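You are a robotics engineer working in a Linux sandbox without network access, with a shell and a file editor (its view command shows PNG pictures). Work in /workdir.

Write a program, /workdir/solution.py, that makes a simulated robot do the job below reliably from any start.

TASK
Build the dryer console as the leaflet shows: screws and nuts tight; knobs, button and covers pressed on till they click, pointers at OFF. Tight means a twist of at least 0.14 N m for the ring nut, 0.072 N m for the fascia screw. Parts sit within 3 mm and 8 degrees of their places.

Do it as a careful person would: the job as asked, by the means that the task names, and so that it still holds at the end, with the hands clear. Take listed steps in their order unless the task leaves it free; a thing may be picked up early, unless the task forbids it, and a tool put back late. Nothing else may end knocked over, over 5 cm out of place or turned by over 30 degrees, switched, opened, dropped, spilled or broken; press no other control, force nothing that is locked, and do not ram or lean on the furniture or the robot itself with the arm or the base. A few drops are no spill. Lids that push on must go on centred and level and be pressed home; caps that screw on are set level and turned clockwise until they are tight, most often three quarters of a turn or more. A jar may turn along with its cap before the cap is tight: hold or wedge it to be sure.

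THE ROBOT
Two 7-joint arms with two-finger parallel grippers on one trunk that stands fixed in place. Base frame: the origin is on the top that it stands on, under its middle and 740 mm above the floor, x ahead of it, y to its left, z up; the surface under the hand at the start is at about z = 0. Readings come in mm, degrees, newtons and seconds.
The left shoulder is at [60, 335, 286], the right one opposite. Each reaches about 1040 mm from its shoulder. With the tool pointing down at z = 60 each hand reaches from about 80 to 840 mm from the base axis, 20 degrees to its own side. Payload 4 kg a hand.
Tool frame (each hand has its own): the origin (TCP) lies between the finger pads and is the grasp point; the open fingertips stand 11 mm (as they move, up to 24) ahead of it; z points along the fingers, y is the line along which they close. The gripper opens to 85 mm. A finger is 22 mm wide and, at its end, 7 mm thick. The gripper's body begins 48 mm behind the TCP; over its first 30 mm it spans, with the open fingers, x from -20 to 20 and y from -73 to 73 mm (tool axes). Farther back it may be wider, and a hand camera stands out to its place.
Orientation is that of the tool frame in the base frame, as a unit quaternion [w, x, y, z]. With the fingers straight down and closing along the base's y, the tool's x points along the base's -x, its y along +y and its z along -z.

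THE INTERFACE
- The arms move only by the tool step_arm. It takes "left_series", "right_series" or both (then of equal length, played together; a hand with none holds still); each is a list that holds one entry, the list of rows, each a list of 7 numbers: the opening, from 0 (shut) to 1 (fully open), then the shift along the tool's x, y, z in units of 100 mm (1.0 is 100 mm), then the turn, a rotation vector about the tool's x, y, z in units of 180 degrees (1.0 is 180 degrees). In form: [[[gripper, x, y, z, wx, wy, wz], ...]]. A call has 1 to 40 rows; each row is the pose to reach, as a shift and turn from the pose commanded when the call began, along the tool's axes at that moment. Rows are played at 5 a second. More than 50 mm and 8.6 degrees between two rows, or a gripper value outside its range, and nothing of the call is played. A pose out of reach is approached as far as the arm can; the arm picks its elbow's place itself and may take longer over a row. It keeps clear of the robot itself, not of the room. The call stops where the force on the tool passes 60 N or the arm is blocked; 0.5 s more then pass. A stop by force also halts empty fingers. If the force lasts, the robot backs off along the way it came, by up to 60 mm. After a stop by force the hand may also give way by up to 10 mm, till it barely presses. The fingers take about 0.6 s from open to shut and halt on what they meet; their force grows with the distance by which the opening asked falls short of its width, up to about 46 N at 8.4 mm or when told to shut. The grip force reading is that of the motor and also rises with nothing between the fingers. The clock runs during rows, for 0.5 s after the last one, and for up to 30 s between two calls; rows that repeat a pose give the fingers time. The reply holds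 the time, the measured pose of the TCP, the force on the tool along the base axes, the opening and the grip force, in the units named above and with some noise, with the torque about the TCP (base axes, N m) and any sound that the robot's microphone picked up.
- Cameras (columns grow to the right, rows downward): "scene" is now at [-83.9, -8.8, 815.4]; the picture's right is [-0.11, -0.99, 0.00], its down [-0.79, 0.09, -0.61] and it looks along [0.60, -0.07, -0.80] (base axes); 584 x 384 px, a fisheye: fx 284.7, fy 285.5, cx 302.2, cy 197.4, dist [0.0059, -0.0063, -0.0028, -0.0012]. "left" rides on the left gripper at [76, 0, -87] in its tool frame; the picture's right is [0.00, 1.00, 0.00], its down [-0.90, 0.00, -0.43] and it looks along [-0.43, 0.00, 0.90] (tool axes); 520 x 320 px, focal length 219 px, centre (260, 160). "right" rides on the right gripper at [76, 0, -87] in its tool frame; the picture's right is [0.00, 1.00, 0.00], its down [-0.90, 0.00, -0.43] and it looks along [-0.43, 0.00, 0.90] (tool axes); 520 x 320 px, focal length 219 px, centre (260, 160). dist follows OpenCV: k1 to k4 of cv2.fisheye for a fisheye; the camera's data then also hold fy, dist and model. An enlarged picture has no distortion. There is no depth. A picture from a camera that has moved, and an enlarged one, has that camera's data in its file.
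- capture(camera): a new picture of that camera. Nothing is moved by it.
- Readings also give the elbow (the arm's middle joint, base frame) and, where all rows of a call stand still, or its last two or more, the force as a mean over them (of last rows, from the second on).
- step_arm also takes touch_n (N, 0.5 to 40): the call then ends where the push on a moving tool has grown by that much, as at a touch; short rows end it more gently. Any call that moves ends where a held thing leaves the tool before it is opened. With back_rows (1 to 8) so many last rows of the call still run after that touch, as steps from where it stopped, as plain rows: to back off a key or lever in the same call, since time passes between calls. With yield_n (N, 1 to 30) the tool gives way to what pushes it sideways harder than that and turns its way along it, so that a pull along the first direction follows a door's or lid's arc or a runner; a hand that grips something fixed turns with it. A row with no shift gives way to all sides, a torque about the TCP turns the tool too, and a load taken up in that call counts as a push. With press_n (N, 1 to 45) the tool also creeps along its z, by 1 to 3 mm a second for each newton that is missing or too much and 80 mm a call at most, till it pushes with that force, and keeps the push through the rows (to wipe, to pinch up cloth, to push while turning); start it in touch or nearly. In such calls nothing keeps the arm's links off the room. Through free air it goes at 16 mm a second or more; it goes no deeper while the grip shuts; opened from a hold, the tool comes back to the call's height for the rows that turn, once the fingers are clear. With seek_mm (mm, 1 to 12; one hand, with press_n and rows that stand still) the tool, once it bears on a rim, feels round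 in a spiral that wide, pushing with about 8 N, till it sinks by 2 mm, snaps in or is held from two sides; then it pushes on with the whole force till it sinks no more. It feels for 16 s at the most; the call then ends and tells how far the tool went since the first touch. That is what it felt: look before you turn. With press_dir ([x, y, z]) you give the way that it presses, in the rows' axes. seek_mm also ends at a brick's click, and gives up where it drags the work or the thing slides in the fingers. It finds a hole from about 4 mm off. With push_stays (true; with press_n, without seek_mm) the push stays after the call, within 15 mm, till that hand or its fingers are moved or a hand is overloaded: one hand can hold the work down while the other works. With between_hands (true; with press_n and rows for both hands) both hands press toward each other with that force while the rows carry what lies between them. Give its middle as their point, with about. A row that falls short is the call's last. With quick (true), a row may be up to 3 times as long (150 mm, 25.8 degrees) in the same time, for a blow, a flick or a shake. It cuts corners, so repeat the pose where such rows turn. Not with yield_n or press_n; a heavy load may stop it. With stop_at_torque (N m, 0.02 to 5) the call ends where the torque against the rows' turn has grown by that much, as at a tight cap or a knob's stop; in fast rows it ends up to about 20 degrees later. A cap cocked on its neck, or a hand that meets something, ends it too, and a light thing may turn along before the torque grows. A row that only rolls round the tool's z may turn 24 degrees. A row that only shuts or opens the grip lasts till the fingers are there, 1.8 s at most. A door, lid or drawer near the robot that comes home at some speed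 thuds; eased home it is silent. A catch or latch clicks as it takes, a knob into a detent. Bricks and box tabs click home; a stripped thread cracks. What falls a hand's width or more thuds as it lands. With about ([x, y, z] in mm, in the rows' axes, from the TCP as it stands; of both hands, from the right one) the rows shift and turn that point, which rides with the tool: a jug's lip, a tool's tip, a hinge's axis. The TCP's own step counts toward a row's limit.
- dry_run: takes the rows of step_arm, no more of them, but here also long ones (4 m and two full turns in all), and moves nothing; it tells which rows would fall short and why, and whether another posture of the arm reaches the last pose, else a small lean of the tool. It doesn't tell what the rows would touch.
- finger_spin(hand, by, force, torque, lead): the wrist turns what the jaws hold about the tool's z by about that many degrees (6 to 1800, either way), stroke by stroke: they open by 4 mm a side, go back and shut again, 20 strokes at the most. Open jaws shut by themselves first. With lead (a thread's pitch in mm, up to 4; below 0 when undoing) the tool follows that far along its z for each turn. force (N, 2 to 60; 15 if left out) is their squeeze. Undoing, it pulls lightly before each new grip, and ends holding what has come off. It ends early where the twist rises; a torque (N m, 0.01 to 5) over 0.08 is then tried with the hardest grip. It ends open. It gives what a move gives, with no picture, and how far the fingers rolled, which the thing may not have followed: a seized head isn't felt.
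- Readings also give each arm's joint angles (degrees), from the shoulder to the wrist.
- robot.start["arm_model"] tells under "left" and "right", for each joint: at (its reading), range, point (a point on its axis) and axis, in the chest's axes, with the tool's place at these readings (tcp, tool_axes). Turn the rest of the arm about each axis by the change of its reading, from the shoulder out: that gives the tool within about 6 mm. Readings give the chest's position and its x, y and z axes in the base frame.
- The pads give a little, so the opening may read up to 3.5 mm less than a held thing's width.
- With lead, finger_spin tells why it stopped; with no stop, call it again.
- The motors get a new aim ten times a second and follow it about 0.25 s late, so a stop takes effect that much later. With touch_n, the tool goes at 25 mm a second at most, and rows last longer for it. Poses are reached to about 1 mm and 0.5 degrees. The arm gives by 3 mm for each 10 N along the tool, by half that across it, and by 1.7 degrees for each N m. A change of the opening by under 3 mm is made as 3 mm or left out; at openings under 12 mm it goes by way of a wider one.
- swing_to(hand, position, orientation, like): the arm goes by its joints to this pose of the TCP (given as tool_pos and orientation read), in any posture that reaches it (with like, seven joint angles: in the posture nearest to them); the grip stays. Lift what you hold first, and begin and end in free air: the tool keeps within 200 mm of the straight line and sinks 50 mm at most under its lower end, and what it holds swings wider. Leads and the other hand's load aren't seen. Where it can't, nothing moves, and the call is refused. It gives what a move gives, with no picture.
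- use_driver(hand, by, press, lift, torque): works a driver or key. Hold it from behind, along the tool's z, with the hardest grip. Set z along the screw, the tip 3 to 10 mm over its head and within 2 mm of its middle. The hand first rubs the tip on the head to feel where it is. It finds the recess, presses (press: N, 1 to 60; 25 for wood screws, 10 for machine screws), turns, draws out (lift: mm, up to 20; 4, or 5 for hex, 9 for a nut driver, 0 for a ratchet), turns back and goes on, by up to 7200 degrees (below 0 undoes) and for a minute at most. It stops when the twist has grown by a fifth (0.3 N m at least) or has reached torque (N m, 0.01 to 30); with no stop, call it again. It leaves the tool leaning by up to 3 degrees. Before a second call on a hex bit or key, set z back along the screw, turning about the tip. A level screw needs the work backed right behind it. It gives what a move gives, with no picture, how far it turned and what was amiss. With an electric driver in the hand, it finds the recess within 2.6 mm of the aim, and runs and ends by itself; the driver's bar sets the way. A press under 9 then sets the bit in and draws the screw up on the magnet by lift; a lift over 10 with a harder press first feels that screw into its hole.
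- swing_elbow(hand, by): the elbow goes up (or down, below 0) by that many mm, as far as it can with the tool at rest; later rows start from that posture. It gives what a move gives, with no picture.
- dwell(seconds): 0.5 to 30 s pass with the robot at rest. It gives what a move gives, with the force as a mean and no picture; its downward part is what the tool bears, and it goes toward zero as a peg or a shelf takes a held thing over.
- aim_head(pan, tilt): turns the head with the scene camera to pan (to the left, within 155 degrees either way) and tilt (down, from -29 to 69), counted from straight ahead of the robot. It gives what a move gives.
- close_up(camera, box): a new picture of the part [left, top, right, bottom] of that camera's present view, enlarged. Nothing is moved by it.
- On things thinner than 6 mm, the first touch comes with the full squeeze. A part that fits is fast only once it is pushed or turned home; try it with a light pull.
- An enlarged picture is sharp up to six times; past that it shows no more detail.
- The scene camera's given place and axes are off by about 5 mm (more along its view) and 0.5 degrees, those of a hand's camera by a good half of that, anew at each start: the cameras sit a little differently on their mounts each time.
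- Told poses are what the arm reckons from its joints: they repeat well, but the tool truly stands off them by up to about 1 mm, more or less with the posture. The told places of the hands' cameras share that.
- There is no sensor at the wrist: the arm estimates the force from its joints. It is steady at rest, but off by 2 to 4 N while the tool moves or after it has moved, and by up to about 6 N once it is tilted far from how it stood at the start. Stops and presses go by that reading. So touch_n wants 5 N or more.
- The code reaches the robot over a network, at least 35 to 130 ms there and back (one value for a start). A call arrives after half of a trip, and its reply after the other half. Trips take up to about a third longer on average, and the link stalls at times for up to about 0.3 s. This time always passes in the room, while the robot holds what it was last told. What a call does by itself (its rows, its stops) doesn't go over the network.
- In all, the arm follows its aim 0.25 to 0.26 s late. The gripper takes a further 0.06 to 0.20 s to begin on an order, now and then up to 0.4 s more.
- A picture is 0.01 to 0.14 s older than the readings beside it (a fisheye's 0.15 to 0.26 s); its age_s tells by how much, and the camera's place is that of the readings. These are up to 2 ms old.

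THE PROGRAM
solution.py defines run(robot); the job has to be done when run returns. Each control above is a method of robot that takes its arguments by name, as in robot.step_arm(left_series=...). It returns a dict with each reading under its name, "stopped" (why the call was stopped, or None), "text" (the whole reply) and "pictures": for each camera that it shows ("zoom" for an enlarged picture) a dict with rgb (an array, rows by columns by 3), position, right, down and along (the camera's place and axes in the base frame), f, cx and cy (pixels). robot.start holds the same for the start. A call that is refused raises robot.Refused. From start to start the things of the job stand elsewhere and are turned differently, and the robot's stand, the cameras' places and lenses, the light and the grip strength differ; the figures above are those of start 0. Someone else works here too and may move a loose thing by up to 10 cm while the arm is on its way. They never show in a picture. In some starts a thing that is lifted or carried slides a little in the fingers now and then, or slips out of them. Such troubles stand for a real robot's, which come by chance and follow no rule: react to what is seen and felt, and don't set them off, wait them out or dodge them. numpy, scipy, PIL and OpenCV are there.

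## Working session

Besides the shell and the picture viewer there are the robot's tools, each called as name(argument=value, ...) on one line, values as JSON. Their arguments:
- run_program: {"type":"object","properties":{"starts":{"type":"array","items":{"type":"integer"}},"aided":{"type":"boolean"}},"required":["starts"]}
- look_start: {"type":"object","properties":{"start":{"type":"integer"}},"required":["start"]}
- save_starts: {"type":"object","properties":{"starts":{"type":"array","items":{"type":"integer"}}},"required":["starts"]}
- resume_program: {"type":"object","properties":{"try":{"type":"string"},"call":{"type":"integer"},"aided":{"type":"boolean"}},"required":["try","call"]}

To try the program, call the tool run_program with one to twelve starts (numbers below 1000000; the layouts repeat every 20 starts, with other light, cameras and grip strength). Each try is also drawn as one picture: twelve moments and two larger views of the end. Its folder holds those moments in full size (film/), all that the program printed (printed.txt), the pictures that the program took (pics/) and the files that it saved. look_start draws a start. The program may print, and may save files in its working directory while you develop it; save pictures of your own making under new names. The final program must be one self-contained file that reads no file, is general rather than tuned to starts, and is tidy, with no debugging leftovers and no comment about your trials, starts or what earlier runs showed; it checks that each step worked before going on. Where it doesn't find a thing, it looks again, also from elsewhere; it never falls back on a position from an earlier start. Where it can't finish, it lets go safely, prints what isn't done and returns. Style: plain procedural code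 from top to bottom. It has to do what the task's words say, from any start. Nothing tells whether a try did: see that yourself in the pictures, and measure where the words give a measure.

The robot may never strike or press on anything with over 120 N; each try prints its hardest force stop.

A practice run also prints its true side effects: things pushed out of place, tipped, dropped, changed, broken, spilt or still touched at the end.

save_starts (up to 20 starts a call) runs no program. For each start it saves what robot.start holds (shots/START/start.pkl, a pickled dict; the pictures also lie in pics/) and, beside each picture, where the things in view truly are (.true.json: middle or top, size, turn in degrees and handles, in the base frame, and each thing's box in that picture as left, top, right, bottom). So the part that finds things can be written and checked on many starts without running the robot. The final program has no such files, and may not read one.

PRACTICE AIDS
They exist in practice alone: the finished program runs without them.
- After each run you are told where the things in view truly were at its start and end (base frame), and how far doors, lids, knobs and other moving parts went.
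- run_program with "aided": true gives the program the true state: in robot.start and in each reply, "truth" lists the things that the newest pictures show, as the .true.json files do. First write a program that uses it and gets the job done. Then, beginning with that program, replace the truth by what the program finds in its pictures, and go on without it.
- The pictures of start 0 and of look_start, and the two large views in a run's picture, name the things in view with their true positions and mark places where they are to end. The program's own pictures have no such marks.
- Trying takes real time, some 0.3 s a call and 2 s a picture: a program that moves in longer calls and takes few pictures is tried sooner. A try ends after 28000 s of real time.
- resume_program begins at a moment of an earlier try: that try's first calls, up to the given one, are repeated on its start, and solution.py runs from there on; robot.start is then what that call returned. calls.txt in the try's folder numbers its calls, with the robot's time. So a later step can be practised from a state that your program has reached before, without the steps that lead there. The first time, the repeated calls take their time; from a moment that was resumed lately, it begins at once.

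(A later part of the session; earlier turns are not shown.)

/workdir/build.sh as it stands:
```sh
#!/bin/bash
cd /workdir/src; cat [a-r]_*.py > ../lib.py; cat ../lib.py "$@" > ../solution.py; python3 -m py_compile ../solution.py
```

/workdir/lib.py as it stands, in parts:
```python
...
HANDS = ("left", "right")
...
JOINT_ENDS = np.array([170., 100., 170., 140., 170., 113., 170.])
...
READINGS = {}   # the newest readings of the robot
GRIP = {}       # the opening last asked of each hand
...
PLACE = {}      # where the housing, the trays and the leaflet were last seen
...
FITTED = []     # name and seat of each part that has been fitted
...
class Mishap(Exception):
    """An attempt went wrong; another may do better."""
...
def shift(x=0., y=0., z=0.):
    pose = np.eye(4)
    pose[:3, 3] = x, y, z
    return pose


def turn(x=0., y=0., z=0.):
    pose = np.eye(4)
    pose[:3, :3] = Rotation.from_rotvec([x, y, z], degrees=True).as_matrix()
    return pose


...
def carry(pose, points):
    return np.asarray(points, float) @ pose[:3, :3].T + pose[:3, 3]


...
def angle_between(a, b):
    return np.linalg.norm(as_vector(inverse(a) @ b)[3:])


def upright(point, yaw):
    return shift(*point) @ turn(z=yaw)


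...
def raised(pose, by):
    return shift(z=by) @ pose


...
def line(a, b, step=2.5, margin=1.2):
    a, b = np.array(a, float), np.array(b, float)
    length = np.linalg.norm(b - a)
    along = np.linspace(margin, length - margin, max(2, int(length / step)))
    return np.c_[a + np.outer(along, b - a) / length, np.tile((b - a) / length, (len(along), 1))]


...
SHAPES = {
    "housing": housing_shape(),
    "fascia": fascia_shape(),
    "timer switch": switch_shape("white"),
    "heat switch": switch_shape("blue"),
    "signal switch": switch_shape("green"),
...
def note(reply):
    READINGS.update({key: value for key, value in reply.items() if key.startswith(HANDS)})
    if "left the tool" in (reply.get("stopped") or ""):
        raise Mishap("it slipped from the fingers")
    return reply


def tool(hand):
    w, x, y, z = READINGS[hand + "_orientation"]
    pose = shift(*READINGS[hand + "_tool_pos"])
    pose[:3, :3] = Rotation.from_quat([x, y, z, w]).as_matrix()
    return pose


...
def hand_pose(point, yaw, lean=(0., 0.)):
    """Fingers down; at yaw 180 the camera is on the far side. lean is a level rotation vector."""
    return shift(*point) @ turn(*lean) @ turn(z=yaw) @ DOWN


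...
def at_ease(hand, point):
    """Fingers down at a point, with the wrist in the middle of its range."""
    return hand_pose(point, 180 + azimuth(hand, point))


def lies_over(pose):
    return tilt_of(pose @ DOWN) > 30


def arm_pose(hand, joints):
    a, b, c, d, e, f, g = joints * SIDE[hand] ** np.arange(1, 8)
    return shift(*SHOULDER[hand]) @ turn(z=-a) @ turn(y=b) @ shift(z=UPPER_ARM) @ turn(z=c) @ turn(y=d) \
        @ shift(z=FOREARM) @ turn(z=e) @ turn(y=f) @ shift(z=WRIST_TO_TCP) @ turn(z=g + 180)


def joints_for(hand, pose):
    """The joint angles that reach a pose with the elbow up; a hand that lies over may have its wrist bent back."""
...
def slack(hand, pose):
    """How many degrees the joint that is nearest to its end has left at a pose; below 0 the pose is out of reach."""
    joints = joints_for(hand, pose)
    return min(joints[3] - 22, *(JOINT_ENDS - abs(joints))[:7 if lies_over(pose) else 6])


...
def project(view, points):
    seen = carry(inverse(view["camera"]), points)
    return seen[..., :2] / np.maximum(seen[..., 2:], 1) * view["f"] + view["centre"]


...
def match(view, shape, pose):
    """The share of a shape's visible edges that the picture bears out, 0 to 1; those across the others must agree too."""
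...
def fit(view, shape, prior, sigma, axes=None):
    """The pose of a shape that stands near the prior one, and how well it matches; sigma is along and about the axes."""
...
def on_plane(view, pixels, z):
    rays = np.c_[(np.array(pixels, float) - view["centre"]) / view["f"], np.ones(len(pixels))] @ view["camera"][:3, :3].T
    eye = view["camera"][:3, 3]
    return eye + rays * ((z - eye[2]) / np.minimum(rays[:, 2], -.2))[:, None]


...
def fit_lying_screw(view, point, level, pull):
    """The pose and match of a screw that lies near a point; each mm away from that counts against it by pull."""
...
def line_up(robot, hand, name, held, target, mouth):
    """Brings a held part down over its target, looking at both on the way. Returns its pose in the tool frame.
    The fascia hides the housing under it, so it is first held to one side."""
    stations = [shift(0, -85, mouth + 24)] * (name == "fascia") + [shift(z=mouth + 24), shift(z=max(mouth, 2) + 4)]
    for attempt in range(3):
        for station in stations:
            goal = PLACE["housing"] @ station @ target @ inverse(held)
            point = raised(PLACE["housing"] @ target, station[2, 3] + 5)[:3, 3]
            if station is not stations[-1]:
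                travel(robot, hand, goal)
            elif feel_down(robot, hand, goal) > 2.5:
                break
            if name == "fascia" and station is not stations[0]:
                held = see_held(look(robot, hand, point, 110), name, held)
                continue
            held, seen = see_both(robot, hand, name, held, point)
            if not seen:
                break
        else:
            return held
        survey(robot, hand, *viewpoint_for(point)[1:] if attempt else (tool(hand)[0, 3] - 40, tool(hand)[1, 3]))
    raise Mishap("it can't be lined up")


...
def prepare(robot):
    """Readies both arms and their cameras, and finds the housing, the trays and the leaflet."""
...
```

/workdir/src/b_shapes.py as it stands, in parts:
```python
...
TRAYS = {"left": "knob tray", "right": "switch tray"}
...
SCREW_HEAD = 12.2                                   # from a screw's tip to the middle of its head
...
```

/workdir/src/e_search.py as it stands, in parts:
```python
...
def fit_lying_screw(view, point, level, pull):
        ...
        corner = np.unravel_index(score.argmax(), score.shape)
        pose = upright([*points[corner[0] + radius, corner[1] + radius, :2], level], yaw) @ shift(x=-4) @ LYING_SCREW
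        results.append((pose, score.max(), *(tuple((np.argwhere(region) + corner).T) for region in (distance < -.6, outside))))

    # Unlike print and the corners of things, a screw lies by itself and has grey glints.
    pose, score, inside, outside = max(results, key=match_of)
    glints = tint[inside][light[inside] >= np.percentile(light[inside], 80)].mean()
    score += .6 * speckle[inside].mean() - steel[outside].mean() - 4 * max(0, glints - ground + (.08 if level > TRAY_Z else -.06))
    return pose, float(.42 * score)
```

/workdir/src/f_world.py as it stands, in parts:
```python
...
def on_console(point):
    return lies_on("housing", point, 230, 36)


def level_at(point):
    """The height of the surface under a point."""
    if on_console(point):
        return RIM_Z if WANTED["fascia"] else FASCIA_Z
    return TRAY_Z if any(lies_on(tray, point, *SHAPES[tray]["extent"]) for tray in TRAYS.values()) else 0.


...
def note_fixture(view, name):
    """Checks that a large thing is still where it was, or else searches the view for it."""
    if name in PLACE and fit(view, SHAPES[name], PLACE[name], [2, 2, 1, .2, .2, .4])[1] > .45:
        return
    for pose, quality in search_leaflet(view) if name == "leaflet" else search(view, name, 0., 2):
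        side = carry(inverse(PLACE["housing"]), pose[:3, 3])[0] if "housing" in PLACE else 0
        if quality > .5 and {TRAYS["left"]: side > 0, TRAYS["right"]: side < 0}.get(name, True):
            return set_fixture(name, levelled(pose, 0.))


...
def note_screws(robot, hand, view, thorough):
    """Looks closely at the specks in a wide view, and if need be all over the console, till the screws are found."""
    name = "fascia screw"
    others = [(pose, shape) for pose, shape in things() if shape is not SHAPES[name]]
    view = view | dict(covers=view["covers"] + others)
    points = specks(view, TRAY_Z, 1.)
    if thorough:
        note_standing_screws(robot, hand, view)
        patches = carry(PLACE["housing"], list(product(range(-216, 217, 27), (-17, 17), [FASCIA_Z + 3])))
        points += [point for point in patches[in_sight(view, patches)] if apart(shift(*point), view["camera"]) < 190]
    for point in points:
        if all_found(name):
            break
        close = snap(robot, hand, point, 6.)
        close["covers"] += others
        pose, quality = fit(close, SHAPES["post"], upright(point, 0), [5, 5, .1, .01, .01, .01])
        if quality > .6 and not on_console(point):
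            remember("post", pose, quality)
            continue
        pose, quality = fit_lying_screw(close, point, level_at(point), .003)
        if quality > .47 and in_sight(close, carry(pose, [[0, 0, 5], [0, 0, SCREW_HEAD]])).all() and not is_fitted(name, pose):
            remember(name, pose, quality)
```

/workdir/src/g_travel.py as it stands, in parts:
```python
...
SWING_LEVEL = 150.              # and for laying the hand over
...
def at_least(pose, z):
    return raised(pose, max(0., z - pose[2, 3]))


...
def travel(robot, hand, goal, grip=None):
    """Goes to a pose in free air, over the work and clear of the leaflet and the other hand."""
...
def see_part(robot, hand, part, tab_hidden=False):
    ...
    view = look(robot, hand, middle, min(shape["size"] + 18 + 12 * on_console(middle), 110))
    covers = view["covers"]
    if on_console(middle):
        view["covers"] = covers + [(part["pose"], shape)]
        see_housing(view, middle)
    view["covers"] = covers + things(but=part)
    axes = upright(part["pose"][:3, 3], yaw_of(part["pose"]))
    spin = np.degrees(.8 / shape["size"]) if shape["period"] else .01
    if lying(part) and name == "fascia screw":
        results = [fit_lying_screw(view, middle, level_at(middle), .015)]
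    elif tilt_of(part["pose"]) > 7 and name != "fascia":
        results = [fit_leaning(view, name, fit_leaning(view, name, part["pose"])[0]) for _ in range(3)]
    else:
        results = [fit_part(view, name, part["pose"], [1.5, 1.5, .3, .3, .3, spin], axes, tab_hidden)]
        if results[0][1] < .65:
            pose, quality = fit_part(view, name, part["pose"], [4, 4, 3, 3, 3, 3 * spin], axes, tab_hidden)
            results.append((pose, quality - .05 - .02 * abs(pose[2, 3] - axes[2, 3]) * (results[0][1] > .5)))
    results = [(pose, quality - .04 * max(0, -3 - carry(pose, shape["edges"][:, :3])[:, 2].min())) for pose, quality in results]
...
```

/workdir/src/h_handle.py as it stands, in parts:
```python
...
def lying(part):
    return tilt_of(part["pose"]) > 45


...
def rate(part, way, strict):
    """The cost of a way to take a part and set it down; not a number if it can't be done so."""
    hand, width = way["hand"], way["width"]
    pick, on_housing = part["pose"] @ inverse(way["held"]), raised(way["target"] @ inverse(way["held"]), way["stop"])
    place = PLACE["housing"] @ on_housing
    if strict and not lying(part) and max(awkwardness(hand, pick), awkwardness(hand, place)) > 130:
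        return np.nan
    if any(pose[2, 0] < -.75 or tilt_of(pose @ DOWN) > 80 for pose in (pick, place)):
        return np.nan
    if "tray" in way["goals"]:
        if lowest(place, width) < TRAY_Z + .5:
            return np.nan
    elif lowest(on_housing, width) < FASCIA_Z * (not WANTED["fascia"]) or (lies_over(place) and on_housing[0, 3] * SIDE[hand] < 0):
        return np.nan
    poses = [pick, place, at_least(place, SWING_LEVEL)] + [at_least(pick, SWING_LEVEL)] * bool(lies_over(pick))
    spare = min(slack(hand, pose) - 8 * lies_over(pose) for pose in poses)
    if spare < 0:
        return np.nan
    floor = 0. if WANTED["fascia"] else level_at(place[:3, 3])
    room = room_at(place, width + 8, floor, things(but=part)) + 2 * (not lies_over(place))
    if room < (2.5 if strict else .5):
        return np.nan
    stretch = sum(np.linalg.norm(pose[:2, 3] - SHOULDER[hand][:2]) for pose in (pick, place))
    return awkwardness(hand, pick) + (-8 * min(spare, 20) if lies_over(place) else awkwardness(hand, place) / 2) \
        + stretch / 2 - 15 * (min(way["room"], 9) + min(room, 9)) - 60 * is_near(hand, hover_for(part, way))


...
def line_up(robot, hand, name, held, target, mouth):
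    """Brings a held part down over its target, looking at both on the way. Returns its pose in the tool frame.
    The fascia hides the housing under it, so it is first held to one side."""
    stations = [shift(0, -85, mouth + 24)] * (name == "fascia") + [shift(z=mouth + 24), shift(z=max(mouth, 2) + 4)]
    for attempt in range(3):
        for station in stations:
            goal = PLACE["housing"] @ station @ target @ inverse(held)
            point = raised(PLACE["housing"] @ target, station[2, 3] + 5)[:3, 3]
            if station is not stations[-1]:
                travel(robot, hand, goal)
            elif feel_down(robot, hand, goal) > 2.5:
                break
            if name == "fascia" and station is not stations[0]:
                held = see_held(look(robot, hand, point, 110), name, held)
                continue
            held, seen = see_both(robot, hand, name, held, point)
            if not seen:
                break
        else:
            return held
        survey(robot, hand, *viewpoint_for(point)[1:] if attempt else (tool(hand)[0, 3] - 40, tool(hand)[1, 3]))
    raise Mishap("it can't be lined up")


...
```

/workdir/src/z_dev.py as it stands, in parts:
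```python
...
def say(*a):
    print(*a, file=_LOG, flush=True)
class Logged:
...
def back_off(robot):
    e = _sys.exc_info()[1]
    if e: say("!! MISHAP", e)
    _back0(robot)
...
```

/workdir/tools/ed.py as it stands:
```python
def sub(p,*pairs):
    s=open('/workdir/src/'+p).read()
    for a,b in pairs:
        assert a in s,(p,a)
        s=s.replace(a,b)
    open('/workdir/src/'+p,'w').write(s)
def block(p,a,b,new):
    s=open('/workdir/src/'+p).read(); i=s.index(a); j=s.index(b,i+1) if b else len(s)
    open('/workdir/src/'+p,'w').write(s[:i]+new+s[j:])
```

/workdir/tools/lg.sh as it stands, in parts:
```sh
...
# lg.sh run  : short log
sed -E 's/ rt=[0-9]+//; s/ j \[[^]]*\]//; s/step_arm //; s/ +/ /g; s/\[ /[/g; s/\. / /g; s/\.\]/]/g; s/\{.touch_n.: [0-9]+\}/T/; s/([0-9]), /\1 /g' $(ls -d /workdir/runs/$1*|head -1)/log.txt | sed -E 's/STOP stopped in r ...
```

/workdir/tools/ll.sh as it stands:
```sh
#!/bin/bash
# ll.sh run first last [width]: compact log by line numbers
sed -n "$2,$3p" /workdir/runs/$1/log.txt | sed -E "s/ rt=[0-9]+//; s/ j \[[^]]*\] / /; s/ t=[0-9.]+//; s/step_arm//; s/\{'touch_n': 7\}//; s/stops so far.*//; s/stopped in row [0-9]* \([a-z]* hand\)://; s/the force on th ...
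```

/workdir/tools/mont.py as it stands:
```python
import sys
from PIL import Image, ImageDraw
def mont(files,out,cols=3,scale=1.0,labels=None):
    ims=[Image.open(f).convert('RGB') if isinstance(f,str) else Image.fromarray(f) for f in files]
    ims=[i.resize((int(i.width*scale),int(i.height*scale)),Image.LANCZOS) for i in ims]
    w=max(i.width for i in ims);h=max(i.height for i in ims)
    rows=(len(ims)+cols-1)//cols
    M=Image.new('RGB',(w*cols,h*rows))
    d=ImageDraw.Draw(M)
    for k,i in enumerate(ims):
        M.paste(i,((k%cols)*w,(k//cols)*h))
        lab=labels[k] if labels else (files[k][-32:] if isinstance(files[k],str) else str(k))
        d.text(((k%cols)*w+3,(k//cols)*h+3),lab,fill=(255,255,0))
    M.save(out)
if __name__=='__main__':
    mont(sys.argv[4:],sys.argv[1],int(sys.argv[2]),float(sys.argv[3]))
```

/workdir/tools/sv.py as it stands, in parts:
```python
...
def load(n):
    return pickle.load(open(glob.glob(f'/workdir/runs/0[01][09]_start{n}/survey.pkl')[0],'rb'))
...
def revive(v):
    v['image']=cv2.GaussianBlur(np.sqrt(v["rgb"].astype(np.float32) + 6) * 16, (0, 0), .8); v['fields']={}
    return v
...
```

```bash
cd /workdir; ls -d runs/*/v001.pkl | wc -l; cat > tools/t10.py <<'E'
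from sv import *
import re
S=SHAPES['fascia screw']
for run in sys.argv[1:]:
    for l in open(f'{run}/log.txt'):
        m=re.match(r'\s+speck (v\d+).*q=([-\d.]+)',l)
        if m and float(m[2])>.3:
            v=revive(pickle.load(open(f'{run}/{m[1]}.pkl','rb')))
            p,q=fit_lying_screw(v,v['point'],v['level'],.015 if v['camera'][2,3]<250 else .003); level=v['level']
            head = on_plane(v, project(v, carry(p, [[0, 0, 12.7]])), level + 12.7)[0]
            p2,q2=fit(v, S, shift(*head[:2], level), [1.5, 1.5, .3, 1, 1, .01])
            if q2>.52: print(run[-7:],m[1],'z%d'%v['camera'][2,3],'%.2f m %.2f f %.2f st %.2f'%(q,match(v,S,p),fit(v,S,p,[1,1,1,3,3,.01])[1],q2),p2[:2,3].round())
E
cd tools; python3 t10.py ../runs/043_start{2,3,4,9} > /tmp/a.txt 2>&1 & cd /workdir/tools; python3 t10.py ../runs/043_start{5,12,15,0,1,7,10,19} > /tmp/b.txt 2>&1; wait; cat /tmp/a.txt /tmp/b.txt | sed 's/start//' | paste - - | head -60
```

```text
21
_3 v099 z406 0.49 m 0.34 f 0.44 st 0.55 [554.  40.]	_4 v065 z131 0.84 m 0.53 f 0.66 st 0.52 [377. 171.]
_4 v066 z131 0.86 m 0.62 f 0.76 st 0.53 [377. 171.]	_9 v064 z404 0.35 m 0.00 f 0.00 st 0.78 [391.  82.]
_9 v080 z405 0.36 m 0.00 f 0.00 st 0.67 [390.  81.]	_5 v021 z410 0.55 m 0.30 f 0.35 st 0.75 [347. 120.]
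_5 v028 z410 0.55 m 0.30 f 0.31 st 0.84 [347. 120.]	_5 v032 z146 0.74 m 0.45 f 0.48 st 0.69 [348. 119.]
_5 v033 z146 0.75 m 0.50 f 0.49 st 0.80 [348. 120.]	_5 v034 z148 0.76 m 0.51 f 0.54 st 0.71 [348. 120.]
_5 v035 z146 0.79 m 0.51 f 0.55 st 0.81 [348. 120.]	_5 v040 z411 0.56 m 0.30 f 0.31 st 0.76 [347. 120.]
_5 v060 z410 0.57 m 0.34 f 0.36 st 0.62 [347. 120.]	_5 v083 z411 0.64 m 0.25 f 0.26 st 0.52 [347. 120.]
_5 v085 z411 0.49 m 0.26 f 0.35 st 0.78 [514. 192.]	_5 v086 z411 0.60 m 0.19 f 0.21 st 0.53 [347. 120.]
_5 v088 z411 0.51 m 0.26 f 0.27 st 0.79 [514. 192.]	_5 v093 z147 0.74 m 0.53 f 0.55 st 0.84 [348. 120.]
_5 v094 z146 0.80 m 0.46 f 0.48 st 0.69 [348. 119.]	_5 v095 z148 0.77 m 0.52 f 0.51 st 0.82 [348. 119.]
_5 v096 z147 0.78 m 0.44 f 0.42 st 0.71 [348. 119.]	_5 v097 z411 0.56 m 0.41 f 0.42 st 0.80 [513. 192.]
_5 v098 z411 0.52 m 0.39 f 0.40 st 0.78 [514. 192.]	_5 v101 z411 0.57 m 0.28 f 0.29 st 0.86 [347. 120.]
_5 v113 z405 0.83 m 0.51 f 0.55 st 0.60 [346. 120.]	_5 v123 z147 0.64 m 0.56 f 0.57 st 0.79 [348. 119.]
_5 v124 z147 0.79 m 0.51 f 0.51 st 0.70 [347. 120.]	_5 v125 z146 0.68 m 0.50 f 0.50 st 0.79 [348. 120.]
_5 v126 z146 0.85 m 0.53 f 0.53 st 0.72 [347. 120.]	_5 v127 z410 0.57 m 0.39 f 0.44 st 0.83 [513. 192.]
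_5 v128 z410 0.55 m 0.40 f 0.45 st 0.82 [513. 192.]	_5 v130 z410 0.57 m 0.27 f 0.29 st 0.81 [347. 120.]
_5 v141 z406 0.82 m 0.52 f 0.57 st 0.60 [346. 120.]	_5 v145 z406 0.79 m 0.52 f 0.53 st 0.60 [346. 120.]
_5 v165 z411 0.56 m 0.39 f 0.43 st 0.74 [513. 192.]	_5 v166 z411 0.50 m 0.37 f 0.41 st 0.79 [513. 192.]
_5 v169 z411 0.58 m 0.30 f 0.32 st 0.86 [347. 119.]	_5 v177 z351 0.81 m 0.44 f 0.45 st 0.61 [347. 120.]
_5 v180 z351 0.81 m 0.45 f 0.47 st 0.61 [347. 120.]	_5 v182 z351 0.48 m 0.43 f 0.44 st 0.72 [514. 192.]
_5 v185 z351 0.45 m 0.27 f 0.26 st 0.70 [514. 191.]	_5 v189 z155 0.70 m 0.48 f 0.51 st 0.84 [348. 119.]
_5 v190 z154 0.73 m 0.40 f 0.43 st 0.73 [348. 119.]	_5 v191 z155 0.72 m 0.44 f 0.46 st 0.81 [348. 120.]
_5 v192 z155 0.71 m 0.40 f 0.41 st 0.70 [348. 120.]	12 v052 z411 0.39 m 0.43 f 0.45 st 0.53 [356. 179.]
12 v081 z342 0.57 m 0.48 f 0.48 st 0.64 [354. 165.]	12 v099 z163 0.70 m 0.51 f 0.52 st 0.57 [390. 133.]
15 v024 z407 0.48 m 0.28 f 0.32 st 0.59 [398. 281.]	15 v064 z408 0.54 m 0.25 f 0.36 st 0.60 [398. 280.]
15 v156 z407 0.55 m 0.26 f 0.31 st 0.63 [398. 280.]	15 v161 z160 0.47 m 0.35 f 0.34 st 0.65 [399. 280.]
```

```bash
cd /workdir; python3 tools/mont.py view/a.png 3 .7 runs/043_start9/v064.jpg runs/043_start15/v024.jpg runs/043_start15/v161.jpg runs/043_start12/v081.jpg runs/043_start3/v099.jpg runs/043_start12/v099.jpg; grep TRUTH runs/043_start9/log.txt | uniq | head -4;  grep TRUTH runs/043_start15/log.txt | uniq | head
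```

```text
   TRUTH [([259.0, -34.0, 4.0], -76.0, 76), ([357.0, 72.0, 4.0], -162.0, 77)]
   TRUTH []
   TRUTH [([259.0, -34.0, 4.0], -76.0, 76)]
   TRUTH [([303.0, 39.0, 4.0], -66.0, 77)]
   TRUTH []
   TRUTH [([293.0, 117.0, 4.0], 152.0, 77)]
   TRUTH []
   TRUTH [([399.0, 280.0, 12.0], 88.0, 0)]
```

View /workdir/view/a.png

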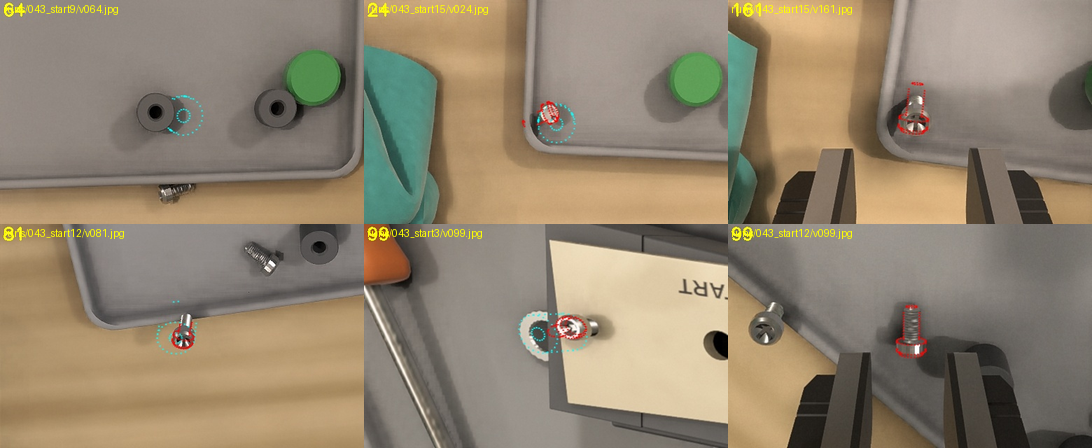

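```bash
cd /workdir; cp -r src old/src043; grep -n "SCREW_HEAD =\|SCREW_HEAD," src/b_shapes.py | head -2; cat > /tmp/e.py <<'E'
import sys; sys.path.insert(0,'/workdir/tools')
from ed import *
sub('e_search.py',('''    return pose, float(.42 * score)
''','''    return pose, float(.42 * score)


def fit_screw(view, point, level, pull):
    """The pose and match of a loose screw near a point; one that has been dropped may have landed on its tip."""
    shape, (pose, quality) = SHAPES["fascia screw"], fit_lying_screw(view, point, level, pull)
    head = on_plane(view, project(view, carry(pose, [[0, 0, SCREW_HEAD]])), level + SCREW_HEAD)[0]
    standing, share = fit(view, shape, shift(*head[:2], level), [1.5, 1.5, .3, 1, 1, .01])
    if share > max(.58, match(view, shape, pose) + .1):
        return standing, min(share, quality + .15)
    return pose, quality


'''))
sub('f_world.py',('fit_lying_screw(close,','fit_screw(close,'),
('''        if quality > .5 and {TRAYS["left"]: side > 0, TRAYS["right"]: side < 0}.get(name, True):
''','''        same_way_round = angle_between(pose, PLACE.get(name, pose)) < 90
        if quality > .5 and {TRAYS["left"]: side > 0, TRAYS["right"]: side < 0, "housing": same_way_round or not FITTED}.get(name, True):
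'''))
sub('g_travel.py',('''    if lying(part) and name == "fascia screw":
        results = [fit_lying_screw(view, middle, level_at(middle), .015)]''','''    if name == "fascia screw" and (lying(part) or not on_console(middle)):
        results = [fit_screw(view, middle, level_at(middle), .015)]'''))
sub('h_handle.py',('''    poses = [pick, place, at_least(place, SWING_LEVEL)] + [at_least(pick, SWING_LEVEL)] * bool(lies_over(pick))
''','''    lifted = [at_least(pose, SWING_LEVEL) for pose in (pick, place) if pose is place or lies_over(pose)]
    poses = [pick, place, *lifted] + [at_ease(hand, pose[:3, 3]) for pose in lifted if lies_over(pose)]
'''),
('''            if not seen:
                break''','''            if not seen and (mouth or not attempt):
                break'''))
E
python3 /tmp/e.py
cat > src/t_c.py <<'E'
def swing(robot, hand, goal):
    first, last, origin = np.array(READINGS[hand + "_joint angles"]), joints_for(hand, goal), tool(hand)[:3, 3]
    count, bearers = int(abs(last - first).max() / 45) + 1, np.eye(7)[:, [0, 1, 3]]
    def go(share, up=0):
        joints, point = first + share * (last - first), origin + share * (goal[:3, 3] - origin) + [0, 0, up]
        def misses(by):
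            angles = joints + bearers @ by
            return np.r_[(arm_pose(hand, angles)[:3, 3] - point) * [1, 1, 5], 100 * max(0, angles[3] - JOINT_ENDS[3])]
        joints = joints + bearers @ least_squares(misses, np.zeros(3)).x
        pose = arm_pose(hand, joints)
        x, y, z, w = Rotation.from_matrix(pose[:3, :3]).as_quat().tolist()
        try:
            note(robot.swing_to(hand=hand, position=pose[:3, 3].tolist(), orientation=[w, x, y, z], like=joints.tolist())); return True
        except robot.Refused as e:
            say("  NO", hand, round(share, 2), up, np.round(READINGS[hand + "_joint angles"]), joints.round(), pose[:3, 3].round()); return False
    for share in np.arange(1, count + 1) / count:
        if not go(share):
            r = [go(share)]
            if not r[-1]: r += [go(share - .5 / count), go(share)]
            if not r[-1]: r += [go(share - .25 / count), go(share)]
            if not r[-1]: r += [go(share, 80), go(share)]
            say("  TRIED", r)
            if not r[-1] and share == 1: raise Mishap("no swing")
def run(robot):
    robot = Logged(robot); prepare(robot)
    rng = np.random.default_rng(3); n = 0
    while _time.time() - robot.t0 < 330:
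        hand = HANDS[int(n // 12) % 2 - 1]
        spot = carry(PLACE[TRAYS[hand]], [rng.uniform(-40, 40), rng.uniform(-105, 105), 150])
        if n < 4: spot = np.array([440., -491, 150])
        goal = hand_pose(spot, rng.uniform(0, 360)) @ turn(y=rng.choice([55, 60, 65, -35]))
        if goal[2, 0] < -.75 or min(slack(hand, goal), slack(hand, raised(goal, -120))) < 8 or slack(hand, at_ease(hand, spot)) < 0: continue
        if joints_for(hand, goal)[5] > 0 and rng.random() < .9: continue
        n += 1; say("GOAL", hand, joints_for(hand, goal).round())
        try: travel(robot, hand, goal, 36)
        except Mishap as e: say("!!", e)
    print(n); back_off(robot)
E
./build.sh z_dev.py t_c.py
```

```text
104:SCREW_HEAD = 12.2                                   # from a screw's tip to the middle of its head
```

run_program(starts=[1,0])

```text
start 1: the program ran to its end; ended at 175 s after 91 calls; force stops 0; side effects: none; picture: runs/044_start1/film.png
truly, at the start (base frame, mm): console housing middle [502.0, -161.0, 17.0], turned 89.0 degrees; timer switch middle [593.0, -564.0, 32.0], turned 90.0 degrees; heat switch middle [521.0, -564.0, 32.0], turned 90.0 degrees; signal switch middle [665.0, -564.0, 32.0], turned 90.0 degrees; buzzer middle [668.0, -479.0, 17.0], turned 90.0 degrees; time display middle [593.0, -479.0, 21.0], turned 90.0 degrees; start switch middle [524.0, -479.0, 26.0], turned 90.0 degrees; console fascia middle [640.0, -166.0, 19.0], turned 80.0 degrees; ring nut middle [685.0, 224.0, 8.0], turned 91.0 degrees; control knob middle [686.0, 167.0, 17.0], turned 91.0 degrees; control knob middle [620.0, 166.0, 17.0], turned 91.0 degrees; ring nut middle [553.0, 222.0, 8.0], turned 91.0 degrees; control knob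 middle [554.0, 165.0, 17.0], turned 91.0 degrees; start button middle [445.0, 158.0, 11.0], turned -141.0 degrees; fascia screw middle [322.0, 61.0, 4.0], turned -164.0 degrees; end cover middle [435.0, -561.0, 15.0], turned 90.0 degrees
truly, at the end (base frame, mm): console housing middle [502.0, -161.0, 17.0], turned 89.0 degrees; timer switch middle [593.0, -564.0, 32.0], turned 90.0 degrees; heat switch middle [521.0, -564.0, 32.0], turned 90.0 degrees; signal switch middle [665.0, -564.0, 32.0], turned 90.0 degrees; buzzer middle [668.0, -479.0, 17.0], turned 90.0 degrees; start switch middle [524.0, -479.0, 26.0], turned 90.0 degrees; console fascia middle [640.0, -166.0, 19.0], turned 80.0 degrees; ring nut middle [685.0, 224.0, 8.0], turned 91.0 degrees; control knob middle [686.0, 167.0, 17.0], turned 91.0 degrees; ring nut middle [619.0, 223.0, 8.0], turned 91.0 degrees; control knob middle [620.0, 166.0, 17.0], turned 91.0 degrees; ring nut middle [553.0, 222.0, 8.0], turned 91.0 degrees; control knob middle [554.0, 165.0, 17.0], turned 91.0 degrees; start button middle [445.0, 158.0, 11.0], turned -141.0 degrees; fascia screw middle [322.0, 61.0, 4.0], turned -164.0 degrees; end cover middle [435.0, -561.0, 15.0], turned 90.0 degrees
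6

start 0: the program ran to its end; ended at 187 s after 93 calls; force stops 0; side effects: none; picture: runs/044_start0/film.png
truly, at the start (base frame, mm): console housing middle [508.0, -134.0, 17.0], turned 99.0 degrees; timer switch middle [632.0, -508.0, 32.0], turned 96.0 degrees; heat switch middle [560.0, -515.0, 32.0], turned 96.0 degrees; signal switch middle [704.0, -500.0, 32.0], turned 96.0 degrees; buzzer middle [697.0, -415.0, 17.0], turned 96.0 degrees; time display middle [623.0, -423.0, 21.0], turned 96.0 degrees; start switch middle [554.0, -431.0, 26.0], turned 96.0 degrees; console fascia middle [673.0, -126.0, 19.0], turned 93.0 degrees; ring nut middle [628.0, 233.0, 8.0], turned 95.0 degrees; control knob middle [632.0, 177.0, 17.0], turned 95.0 degrees; ring nut middle [562.0, 228.0, 8.0], turned 95.0 degrees; control knob middle [566.0, 171.0, 17.0], turned 95.0 degrees; ring nut middle [496.0, 223.0, 8.0], turned 95.0 degrees; control knob middle [501.0, 166.0, 17.0], turned 95.0 degrees; start button middle [412.0, 203.0, 11.0], turned 38.0 degrees; fascia screw middle [304.0, 197.0, 4.0], turned -21.0 degrees
truly, at the end (base frame, mm): console housing middle [508.0, -134.0, 17.0], turned 99.0 degrees; heat switch middle [560.0, -515.0, 32.0], turned 96.0 degrees; time display middle [623.0, -423.0, 21.0], turned 96.0 degrees; start switch middle [554.0, -431.0, 26.0], turned 96.0 degrees; console fascia middle [673.0, -126.0, 19.0], turned 93.0 degrees; ring nut middle [628.0, 233.0, 8.0], turned 95.0 degrees; control knob middle [632.0, 177.0, 17.0], turned 95.0 degrees; ring nut middle [562.0, 228.0, 8.0], turned 95.0 degrees; control knob middle [566.0, 171.0, 17.0], turned 95.0 degrees; ring nut middle [496.0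, 223.0, 8.0], turned 95.0 degrees; control knob middle [501.0, 166.0, 17.0], turned 95.0 degrees; start button middle [412.0, 203.0, 11.0], turned 38.0 degrees; fascia screw middle [304.0, 197.0, 4.0], turned -21.0 degrees; end cover middle [475.0, -522.0, 15.0], turned 96.0 degrees; end cover middle [465.0, -438.0, 15.0], turned 96.0 degrees; switch tray middle [577.0, -468.0, 6.0], turned 96.0 degrees
7
```

```bash
cd /workdir; for s in 1 0; do grep "GOAL\|  NO\|TRIED\|!!" runs/044_start$s/log.txt | sed -E 's/ +/ /g; s/\. / /g' | cut -c1-150; echo; done; grep -A1 -B1 REFUSED runs/044_start1/log.txt | grep -o "rt=[0-9]*\|REFUSED" | tr '\n' ' '; grep swing_to runs/044_start0/log.txt | grep -o "rt=[0-9]*\|REFUSED" | tr '\n' ' '
```

```text
GOAL right [ 9 55 0 87 -137 -92 28.]
GOAL right [ 14 50 0 102 -127 -81 25.]
GOAL right [-53 55 0 86 138 -93 -28.]
GOAL right [-57 42 0 108 127 -71 -29.]
GOAL right [-43 64 0 58 128 -92 -51.]
GOAL right [ 12 44 0 122 -99 -66 15.]

GOAL right [ 9 55 0 87 -137 -92 28.]
GOAL right [ 14 50 0 102 -127 -81 25.]
GOAL right [-53 55 0 86 138 -93 -28.]
GOAL right [-57 42 0 108 127 -71 -29.]
GOAL right [-37 62 0 62 124 -87 -52.]
GOAL right [ 17 47 0 113 -106 -69 22.]
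GOAL right [ 12 61 0 71 -129 -94 40.]

rt=4 rt=8 rt=12 rt=17 rt=26 rt=31 rt=37 rt=190 rt=194 rt=197 rt=200 rt=209 rt=214 rt=218 rt=225 rt=229 rt=233 rt=237 rt=247 rt=251 rt=256 rt=263 rt=268 rt=273 rt=278 rt=285 rt=289 rt=293 rt=297 rt=304 rt=308 rt=312 rt=318 rt=321 rt=326 rt=333 rt=337 rt=341 rt=345 
```

```bash
cd /workdir; grep -n "^ *18[5-9]\|^ *19[01]" runs/043_start1/calls.txt | cut -c1-120; python3 - <<'E'
s=open('src/t_c.py').read()
s=s.replace("robot = Logged(robot); prepare(robot)","robot = Logged(robot); note(robot.start); GRIP.update(left=85., right=0.); PLACE['switch tray'] = upright((560, -520, 0), 90)")
s=s.replace("hand = HANDS[int(n // 12) % 2 - 1]","hand = 'right'").replace("travel(robot, hand, goal, 36)","travel(robot, hand, goal)").replace("< 330","< 260")
s=s.replace('        n += 1; say','        if n == 0: goal = arm_pose(hand, np.array([-57, 42, 0, 108, 127, -71, -29.]))\n        n += 1; say')
open('src/t_c.py','w').write(s)
E
./build.sh z_dev.py t_c.py
```

```text
185:185 383.4 s step_arm
186:186 384.8 s step_arm
187:187 387.9 s swing_to
188:188 389.1 s step_arm
189:189 392.2 s swing_to
190:190 393.3 s step_arm
191:191 396.0 s step_arm
```

resume_program(try="043_start1", call=188, aided=true)

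```text
start 1: the program ran to its end; ended at 497 s after 53 calls; force stops 0; side effects: dc knob1 is still touched; picture: runs/045_start1/film.png
truly, at the start (base frame, mm): console housing middle [502.0, -161.0, 17.0], turned 89.0 degrees; timer switch middle [593.0, -564.0, 32.0], turned 90.0 degrees; heat switch middle [521.0, -564.0, 32.0], turned 90.0 degrees; signal switch middle [665.0, -564.0, 32.0], turned 90.0 degrees; buzzer middle [668.0, -479.0, 17.0], turned 90.0 degrees; time display middle [593.0, -479.0, 21.0], turned 90.0 degrees; start switch middle [524.0, -479.0, 26.0], turned 90.0 degrees; console fascia middle [640.0, -166.0, 19.0], turned 80.0 degrees; ring nut middle [685.0, 224.0, 8.0], turned 91.0 degrees; control knob middle [686.0, 167.0, 17.0], turned 91.0 degrees; control knob middle [620.0, 166.0, 17.0], turned 91.0 degrees; ring nut middle [553.0, 222.0, 8.0], turned 91.0 degrees; control knob middle [554.0, 165.0, 17.0], turned 91.0 degrees; start button middle [445.0, 158.0, 11.0], turned -141.0 degrees; fascia screw middle [322.0, 61.0, 4.0], turned -164.0 degrees; end cover middle [435.0, -561.0, 15.0], turned 90.0 degrees
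truly, at the end (base frame, mm): console housing middle [502.0, -161.0, 17.0], turned 89.0 degrees; timer switch middle [593.0, -564.0, 32.0], turned 90.0 degrees; heat switch middle [521.0, -564.0, 32.0], turned 90.0 degrees; signal switch middle [665.0, -564.0, 32.0], turned 90.0 degrees; buzzer middle [668.0, -479.0, 17.0], turned 90.0 degrees; time display middle [593.0, -479.0, 21.0], turned 90.0 degrees; console fascia middle [640.0, -166.0, 19.0], turned 80.0 degrees; control knob middle [686.0, 167.0, 17.0], turned 91.0 degrees; control knob middle [621.0, -569.0, 142.0], turned -121.0 degrees; ring nut middle [553.0, 222.0, 8.0], turned 91.0 degrees; control knob middle [554.0, 165.0, 17.0], turned 91.0 degrees; start button middle [445.0, 158.0, 11.0], turned -141.0 degrees; fascia screw middle [322.0, 61.0, 4.0], turned -164.0 degrees; end cover middle [435.0, -561.0, 15.0], turned 90.0 degrees; fascia screw middle [352.0, 134.0, 4.0], turned 111.0 degrees; end cover middle [370.0, -454.0, 11.0], turned 159.0 degrees
6
```

```bash
cd /workdir; grep "GOAL\|  NO\|TRIED\|!!" runs/045_start1/log.txt | sed -E 's/ +/ /g; s/\. / /g' | cut -c1-150
```

```text
GOAL right [-57 42 0 108 127 -71 -29.]
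 NO right 0.67 0 [-18 14 1 133 40 9 -6.] [-44 20 1 138 84 -31 -19.] [ 439 -490 151.]
 NO right 0.67 0 [-18 14 1 133 40 9 -6.] [-44 20 1 138 84 -31 -19.] [ 439 -490 151.]
 TRIED [False, True, True]
GOAL right [ 14 50 0 102 -127 -81 25.]
 NO right 0.67 0 [-44 20 2 137 86 -33 -19.] [-17 14 1 133 42 8 -10.] [ 439 -490 151.]
 NO right 0.67 0 [-44 20 2 137 86 -33 -19.] [-17 14 1 133 42 8 -10.] [ 439 -490 151.]
 TRIED [False, True, True]
GOAL right [-53 55 0 86 138 -93 -28.]
GOAL right [-57 42 0 108 127 -71 -29.]
GOAL right [-41 42 0 117 76 -53 -24.]
 NO right 0.67 0 [-43 21 4 137 85 -33 -20.] [-16 15 2 133 42 8 -9.] [ 440 -491 150.]
 NO right 0.67 0 [-43 21 4 137 85 -33 -20.] [-16 15 2 133 42 8 -9.] [ 440 -491 150.]
 TRIED [False, True, True]
GOAL right [ 5 64 0 63 -120 -88 50.]
```

```bash
cd /workdir; cat > /tmp/e.py <<'E'
import sys; sys.path.insert(0,'/workdir/tools')
from ed import *
s=open('/workdir/src/c_motion.py').read()
s=s[:s.index('def swing(')]+'''def joints_near(hand, joints, point):
    """The joint angles, changed at shoulder and elbow so that the TCP comes near a point, above all in height."""
    bearers = np.eye(7)[:, [0, 1, 3]]

    def misses(by):
        angles = joints + bearers @ by
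        return np.r_[(arm_pose(hand, angles)[:3, 3] - point) * [1, 1, 5], 100 * max(0, angles[3] - JOINT_ENDS[3])]

    return joints + bearers @ least_squares(misses, np.zeros(3)).x


def swing(robot, hand, goal):
    """Brings the arm by its joints to a pose with the elbow up, in stages that keep the TCP near the straight line.
    A stage that is refused is split in two."""
    first, last, origin = np.array(READINGS[hand + "_joint angles"]), joints_for(hand, goal), tool(hand)[:3, 3]
    count = int(abs(last - first).max() / 45) + 1
    done, shares = 0., list(np.arange(count, 0, -1) / count)
    while shares:
        joints = joints_near(hand, first + shares[-1] * (last - first), origin + shares[-1] * (goal[:3, 3] - origin))
        pose = arm_pose(hand, joints)
        x, y, z, w = Rotation.from_matrix(pose[:3, :3]).as_quat().tolist()
        try:
            note(robot.swing_to(hand=hand, position=pose[:3, 3].tolist(), orientation=[w, x, y, z], like=joints.tolist()))
        except robot.Refused:
            if shares[-1] - done > .3 / count:
                shares.append((done + shares[-1]) / 2)
                continue
            if len(shares) == 1:
                raise Mishap(f"the {hand} arm can't swing round there") from None
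        done = shares.pop()


'''
open('/workdir/src/c_motion.py','w').write(s)
E
python3 /tmp/e.py; tools/ll.sh 043_start1 58 196 125 | grep -v "swing_to\|travel<" | awk '/^ fit/{k=$2; if(k==p){next}; p=k} {print}' | head -90
```

```text
== recover control knob
 tumbled v017 control knob [624. 56. 0.] q=0.84 [627. 62. 13.] tilt 179 col 1.00
 SURVEY p06 [('fascia', 640, -168, 0.67), ('end cover', 371, -449, 0.73), ('timer swi', 597, -564, 0.64), ('heat swit', 524, 
 TRUTH [([686.0, 167.0, 17.0], 91.0, 0), ([627.0, 61.0, 13.0], 1.0, 180), ([554.0, 165.0, 17.0], 91.0, 0)]
 plan right w 47.6 lean -35 hand [628. 57. 32. 103. 34. 8.] target [-330. 33. 22. -37. 92. -79.] 0.2s
 fit v018 control knob q=0.69 [ 627.2 60.5 26.8 -6.9 -179.6 -0.2] W
 plan right w 47.6 lean -35 hand [618. 64. 27. 337. -14. -32.] target [-330. 68. 22. 60. 67. 19.] 0.2s
84 stand_up<travel r 2 [632.9, 31.2, 150.0] F [0.4, 1.0, -2.0] w 48.1 0.1 
 fit v019 control knob q=0.73 [ 626. 61.6 26.6 141.2 -111. -0.5] W
 plan left w 47.6 lean -35 hand [616. 60. 27. 8. 5. -35.] target [411. 51. 22. 25. 87. 26.] 0.2s
92 stand_up<travel r 2 [593.5, 74.5, 150.2] F [-1.2, -0.4, -0.6] w 48.1 0.1 
 fit v020 control knob q=0.72 [ 626.7 61.5 26.1 -175.6 37.6 -0.1] W
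 plan left w 47.6 lean -35 hand [620. 69. 26. 313. -26. -24.] target [411. 51. 22. -45. 81. -45.] 1.7s
102 stand_up<travel l 2 [589.7, 56.7, 150.8] F [1.2, 0.6, -1.4] w 48.1 0.0 
 fit v021 control knob q=0.75 [626.6 61.7 26.7 179.2 16.8 -0.7] W
 plan left w 47.6 lean -35 hand [616. 60. 27. 10. 6. -34.] target [411. 51. 22. 49. 79. 50.] 0.2s
!! MISHAP no grip on it is free
112 stand_up<travel l 1 [601.0, 88.4, 149.5] F [-0.8, 1.1, 0.0] w 48.1 0.2 
 tumbled v022 control knob [624. 66. 0.] q=0.89 [626. 62. 15.] tilt 174 col 1.00
 SURVEY p07 [('end cover', 371, -449, 0.73), ('timer swi', 597, -564, 0.64), ('heat swit', 524, -565, 0.59), ('signal sw', 66
 TRUTH [([686.0, 167.0, 17.0], 91.0, 0), ([627.0, 61.0, 13.0], 1.0, 180), ([554.0, 165.0, 17.0], 91.0, 0)]
 plan right w 47.6 lean -35 hand [618. 68. 30. 321. -22. -27.] target [-330. 68. 22. 38. 75. -5.] 0.2s
 fit v023 control knob q=0.71 [626. 62.2 26.9 153.8 -93.1 -0.6] W
 plan right w 47.6 lean -35 hand [616. 63. 27. 358. -1. -35.] target [-330. 68. 22. 47. 76. 4.] 0.3s
130 stand_up<travel r 2 [598.5, 85.0, 150.0] F [-1.4, -1.2, 0.2] w 48.4 0.1 
 fit v024 control knob q=0.70 [ 626. 61.4 26.4 -171. 56.3 -0.7] W
 plan right w 47.6 lean -35 hand [616. 62. 27. 356. -2. -36.] target [-330. 68. 22. 102. 8. 86.] 1.3s
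139 take r 1 [595.7, 63.2, 55.1] F [-1.2, 0.9, -0.5] w 48.4 0.0 
140 feel_down<take r 1 [615.0, 62.0, 25.9] F [-0.6, 0.4, 0.6] w 48.1 0.0 
141 take r 1 [614.8, 62.2, 26.2] F [-0.6, 0.3, 0.8] w 34.8 43.5 
142 stand_up<travel r 3 [615.5, 62.1, 150.6] F [-0.5, -0.1, 0.2] w 34.8 43.5 
151 travel r 3 [431.2, -491.8, 57.7] F [-0.7, 1.2, -1.1] w 34.8 43.3 
152 feel_down r 1 [431.1, -490.8, 33.7] F [0.1, 1.8, -1.6] w 34.3 43.7 STOP touch
153 release r 3 [431.0, -490.8, 33.7] F [0.1, 1.8, -1.5] w 43.2 0.0 
154 release r 2 [431.5, -490.8, 78.7] F [0.1, 1.2, -1.2] w 43.2 0.0 
155 stand_up<travel r 2 [431.2, -491.0, 150.6] F [-0.2, 1.1, -0.7] w 43.2 0.0 
 tumbled v025 control knob [ 428. -476. 0.] q=0.57 [ 435. -475. 19.] tilt 96 col 1.00
 tumbled v026 control knob [ 507. -473. 0.] q=-0.04 [ 519. -448. 25.] tilt 98 col 1.00
 tumbled v027 control knob [ 460. -376. 0.] q=0.00 [ 468. -373. 20.] tilt 90 col 0.00
 tumbled v028 control knob [ 518. -338. 0.] q=0.11 [ 500. -342. 52.] tilt 146 col 1.00
 tumbled v029 control knob [ 577. -490. 0.] q=0.30 [ 576. -471. 27.] tilt 75 col 0.67
 tumbled v030 control knob [ 498. -549. 0.] q=0.20 [ 508. -560. 20.] tilt 155 col 0.42
 tumbled v031 control knob [ 571. -561. 0.] q=0.00 [ 586. -561. 25.] tilt 22 col 0.08
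 tumbled v032 control knob [ 448. -493. 0.] q=-0.00 [ 436. -476. 17.] tilt 1 col 0.00
 tumbled v033 control knob [ 577. -455. 0.] q=0.16 [ 579. -444. 24.] tilt 99 col 1.00
 tumbled v034 control knob [ 404. -461. 0.] q=0.05 [ 427. -443. 26.] tilt 99 col 1.00
 tumbled v035 control knob [ 539. -382. 0.] q=0.00 [ 508. -419. 62.] tilt 76 col 0.00
 tumbled v036 control knob [ 612. -435. 0.] q=0.07 [ 602. -444. 26.] tilt 99 col 0.42
 tumbled v037 control knob [ 431. -491. 4.] q=-0.00 [ 436. -477. 15.] tilt 0 col 0.00
 SURVEY p08 [('timer swi', 597, -564, 0.64), ('signal sw', 668, -565, 0.67), ('buzzer', 669, -479, 0.73), ('time disp', 597, 
 TRUTH [([686.0, 167.0, 17.0], 91.0, 0), ([434.0, -476.0, 21.0], -49.0, 96), ([554.0, 165.0, 17.0], 91.0, 0)]
```

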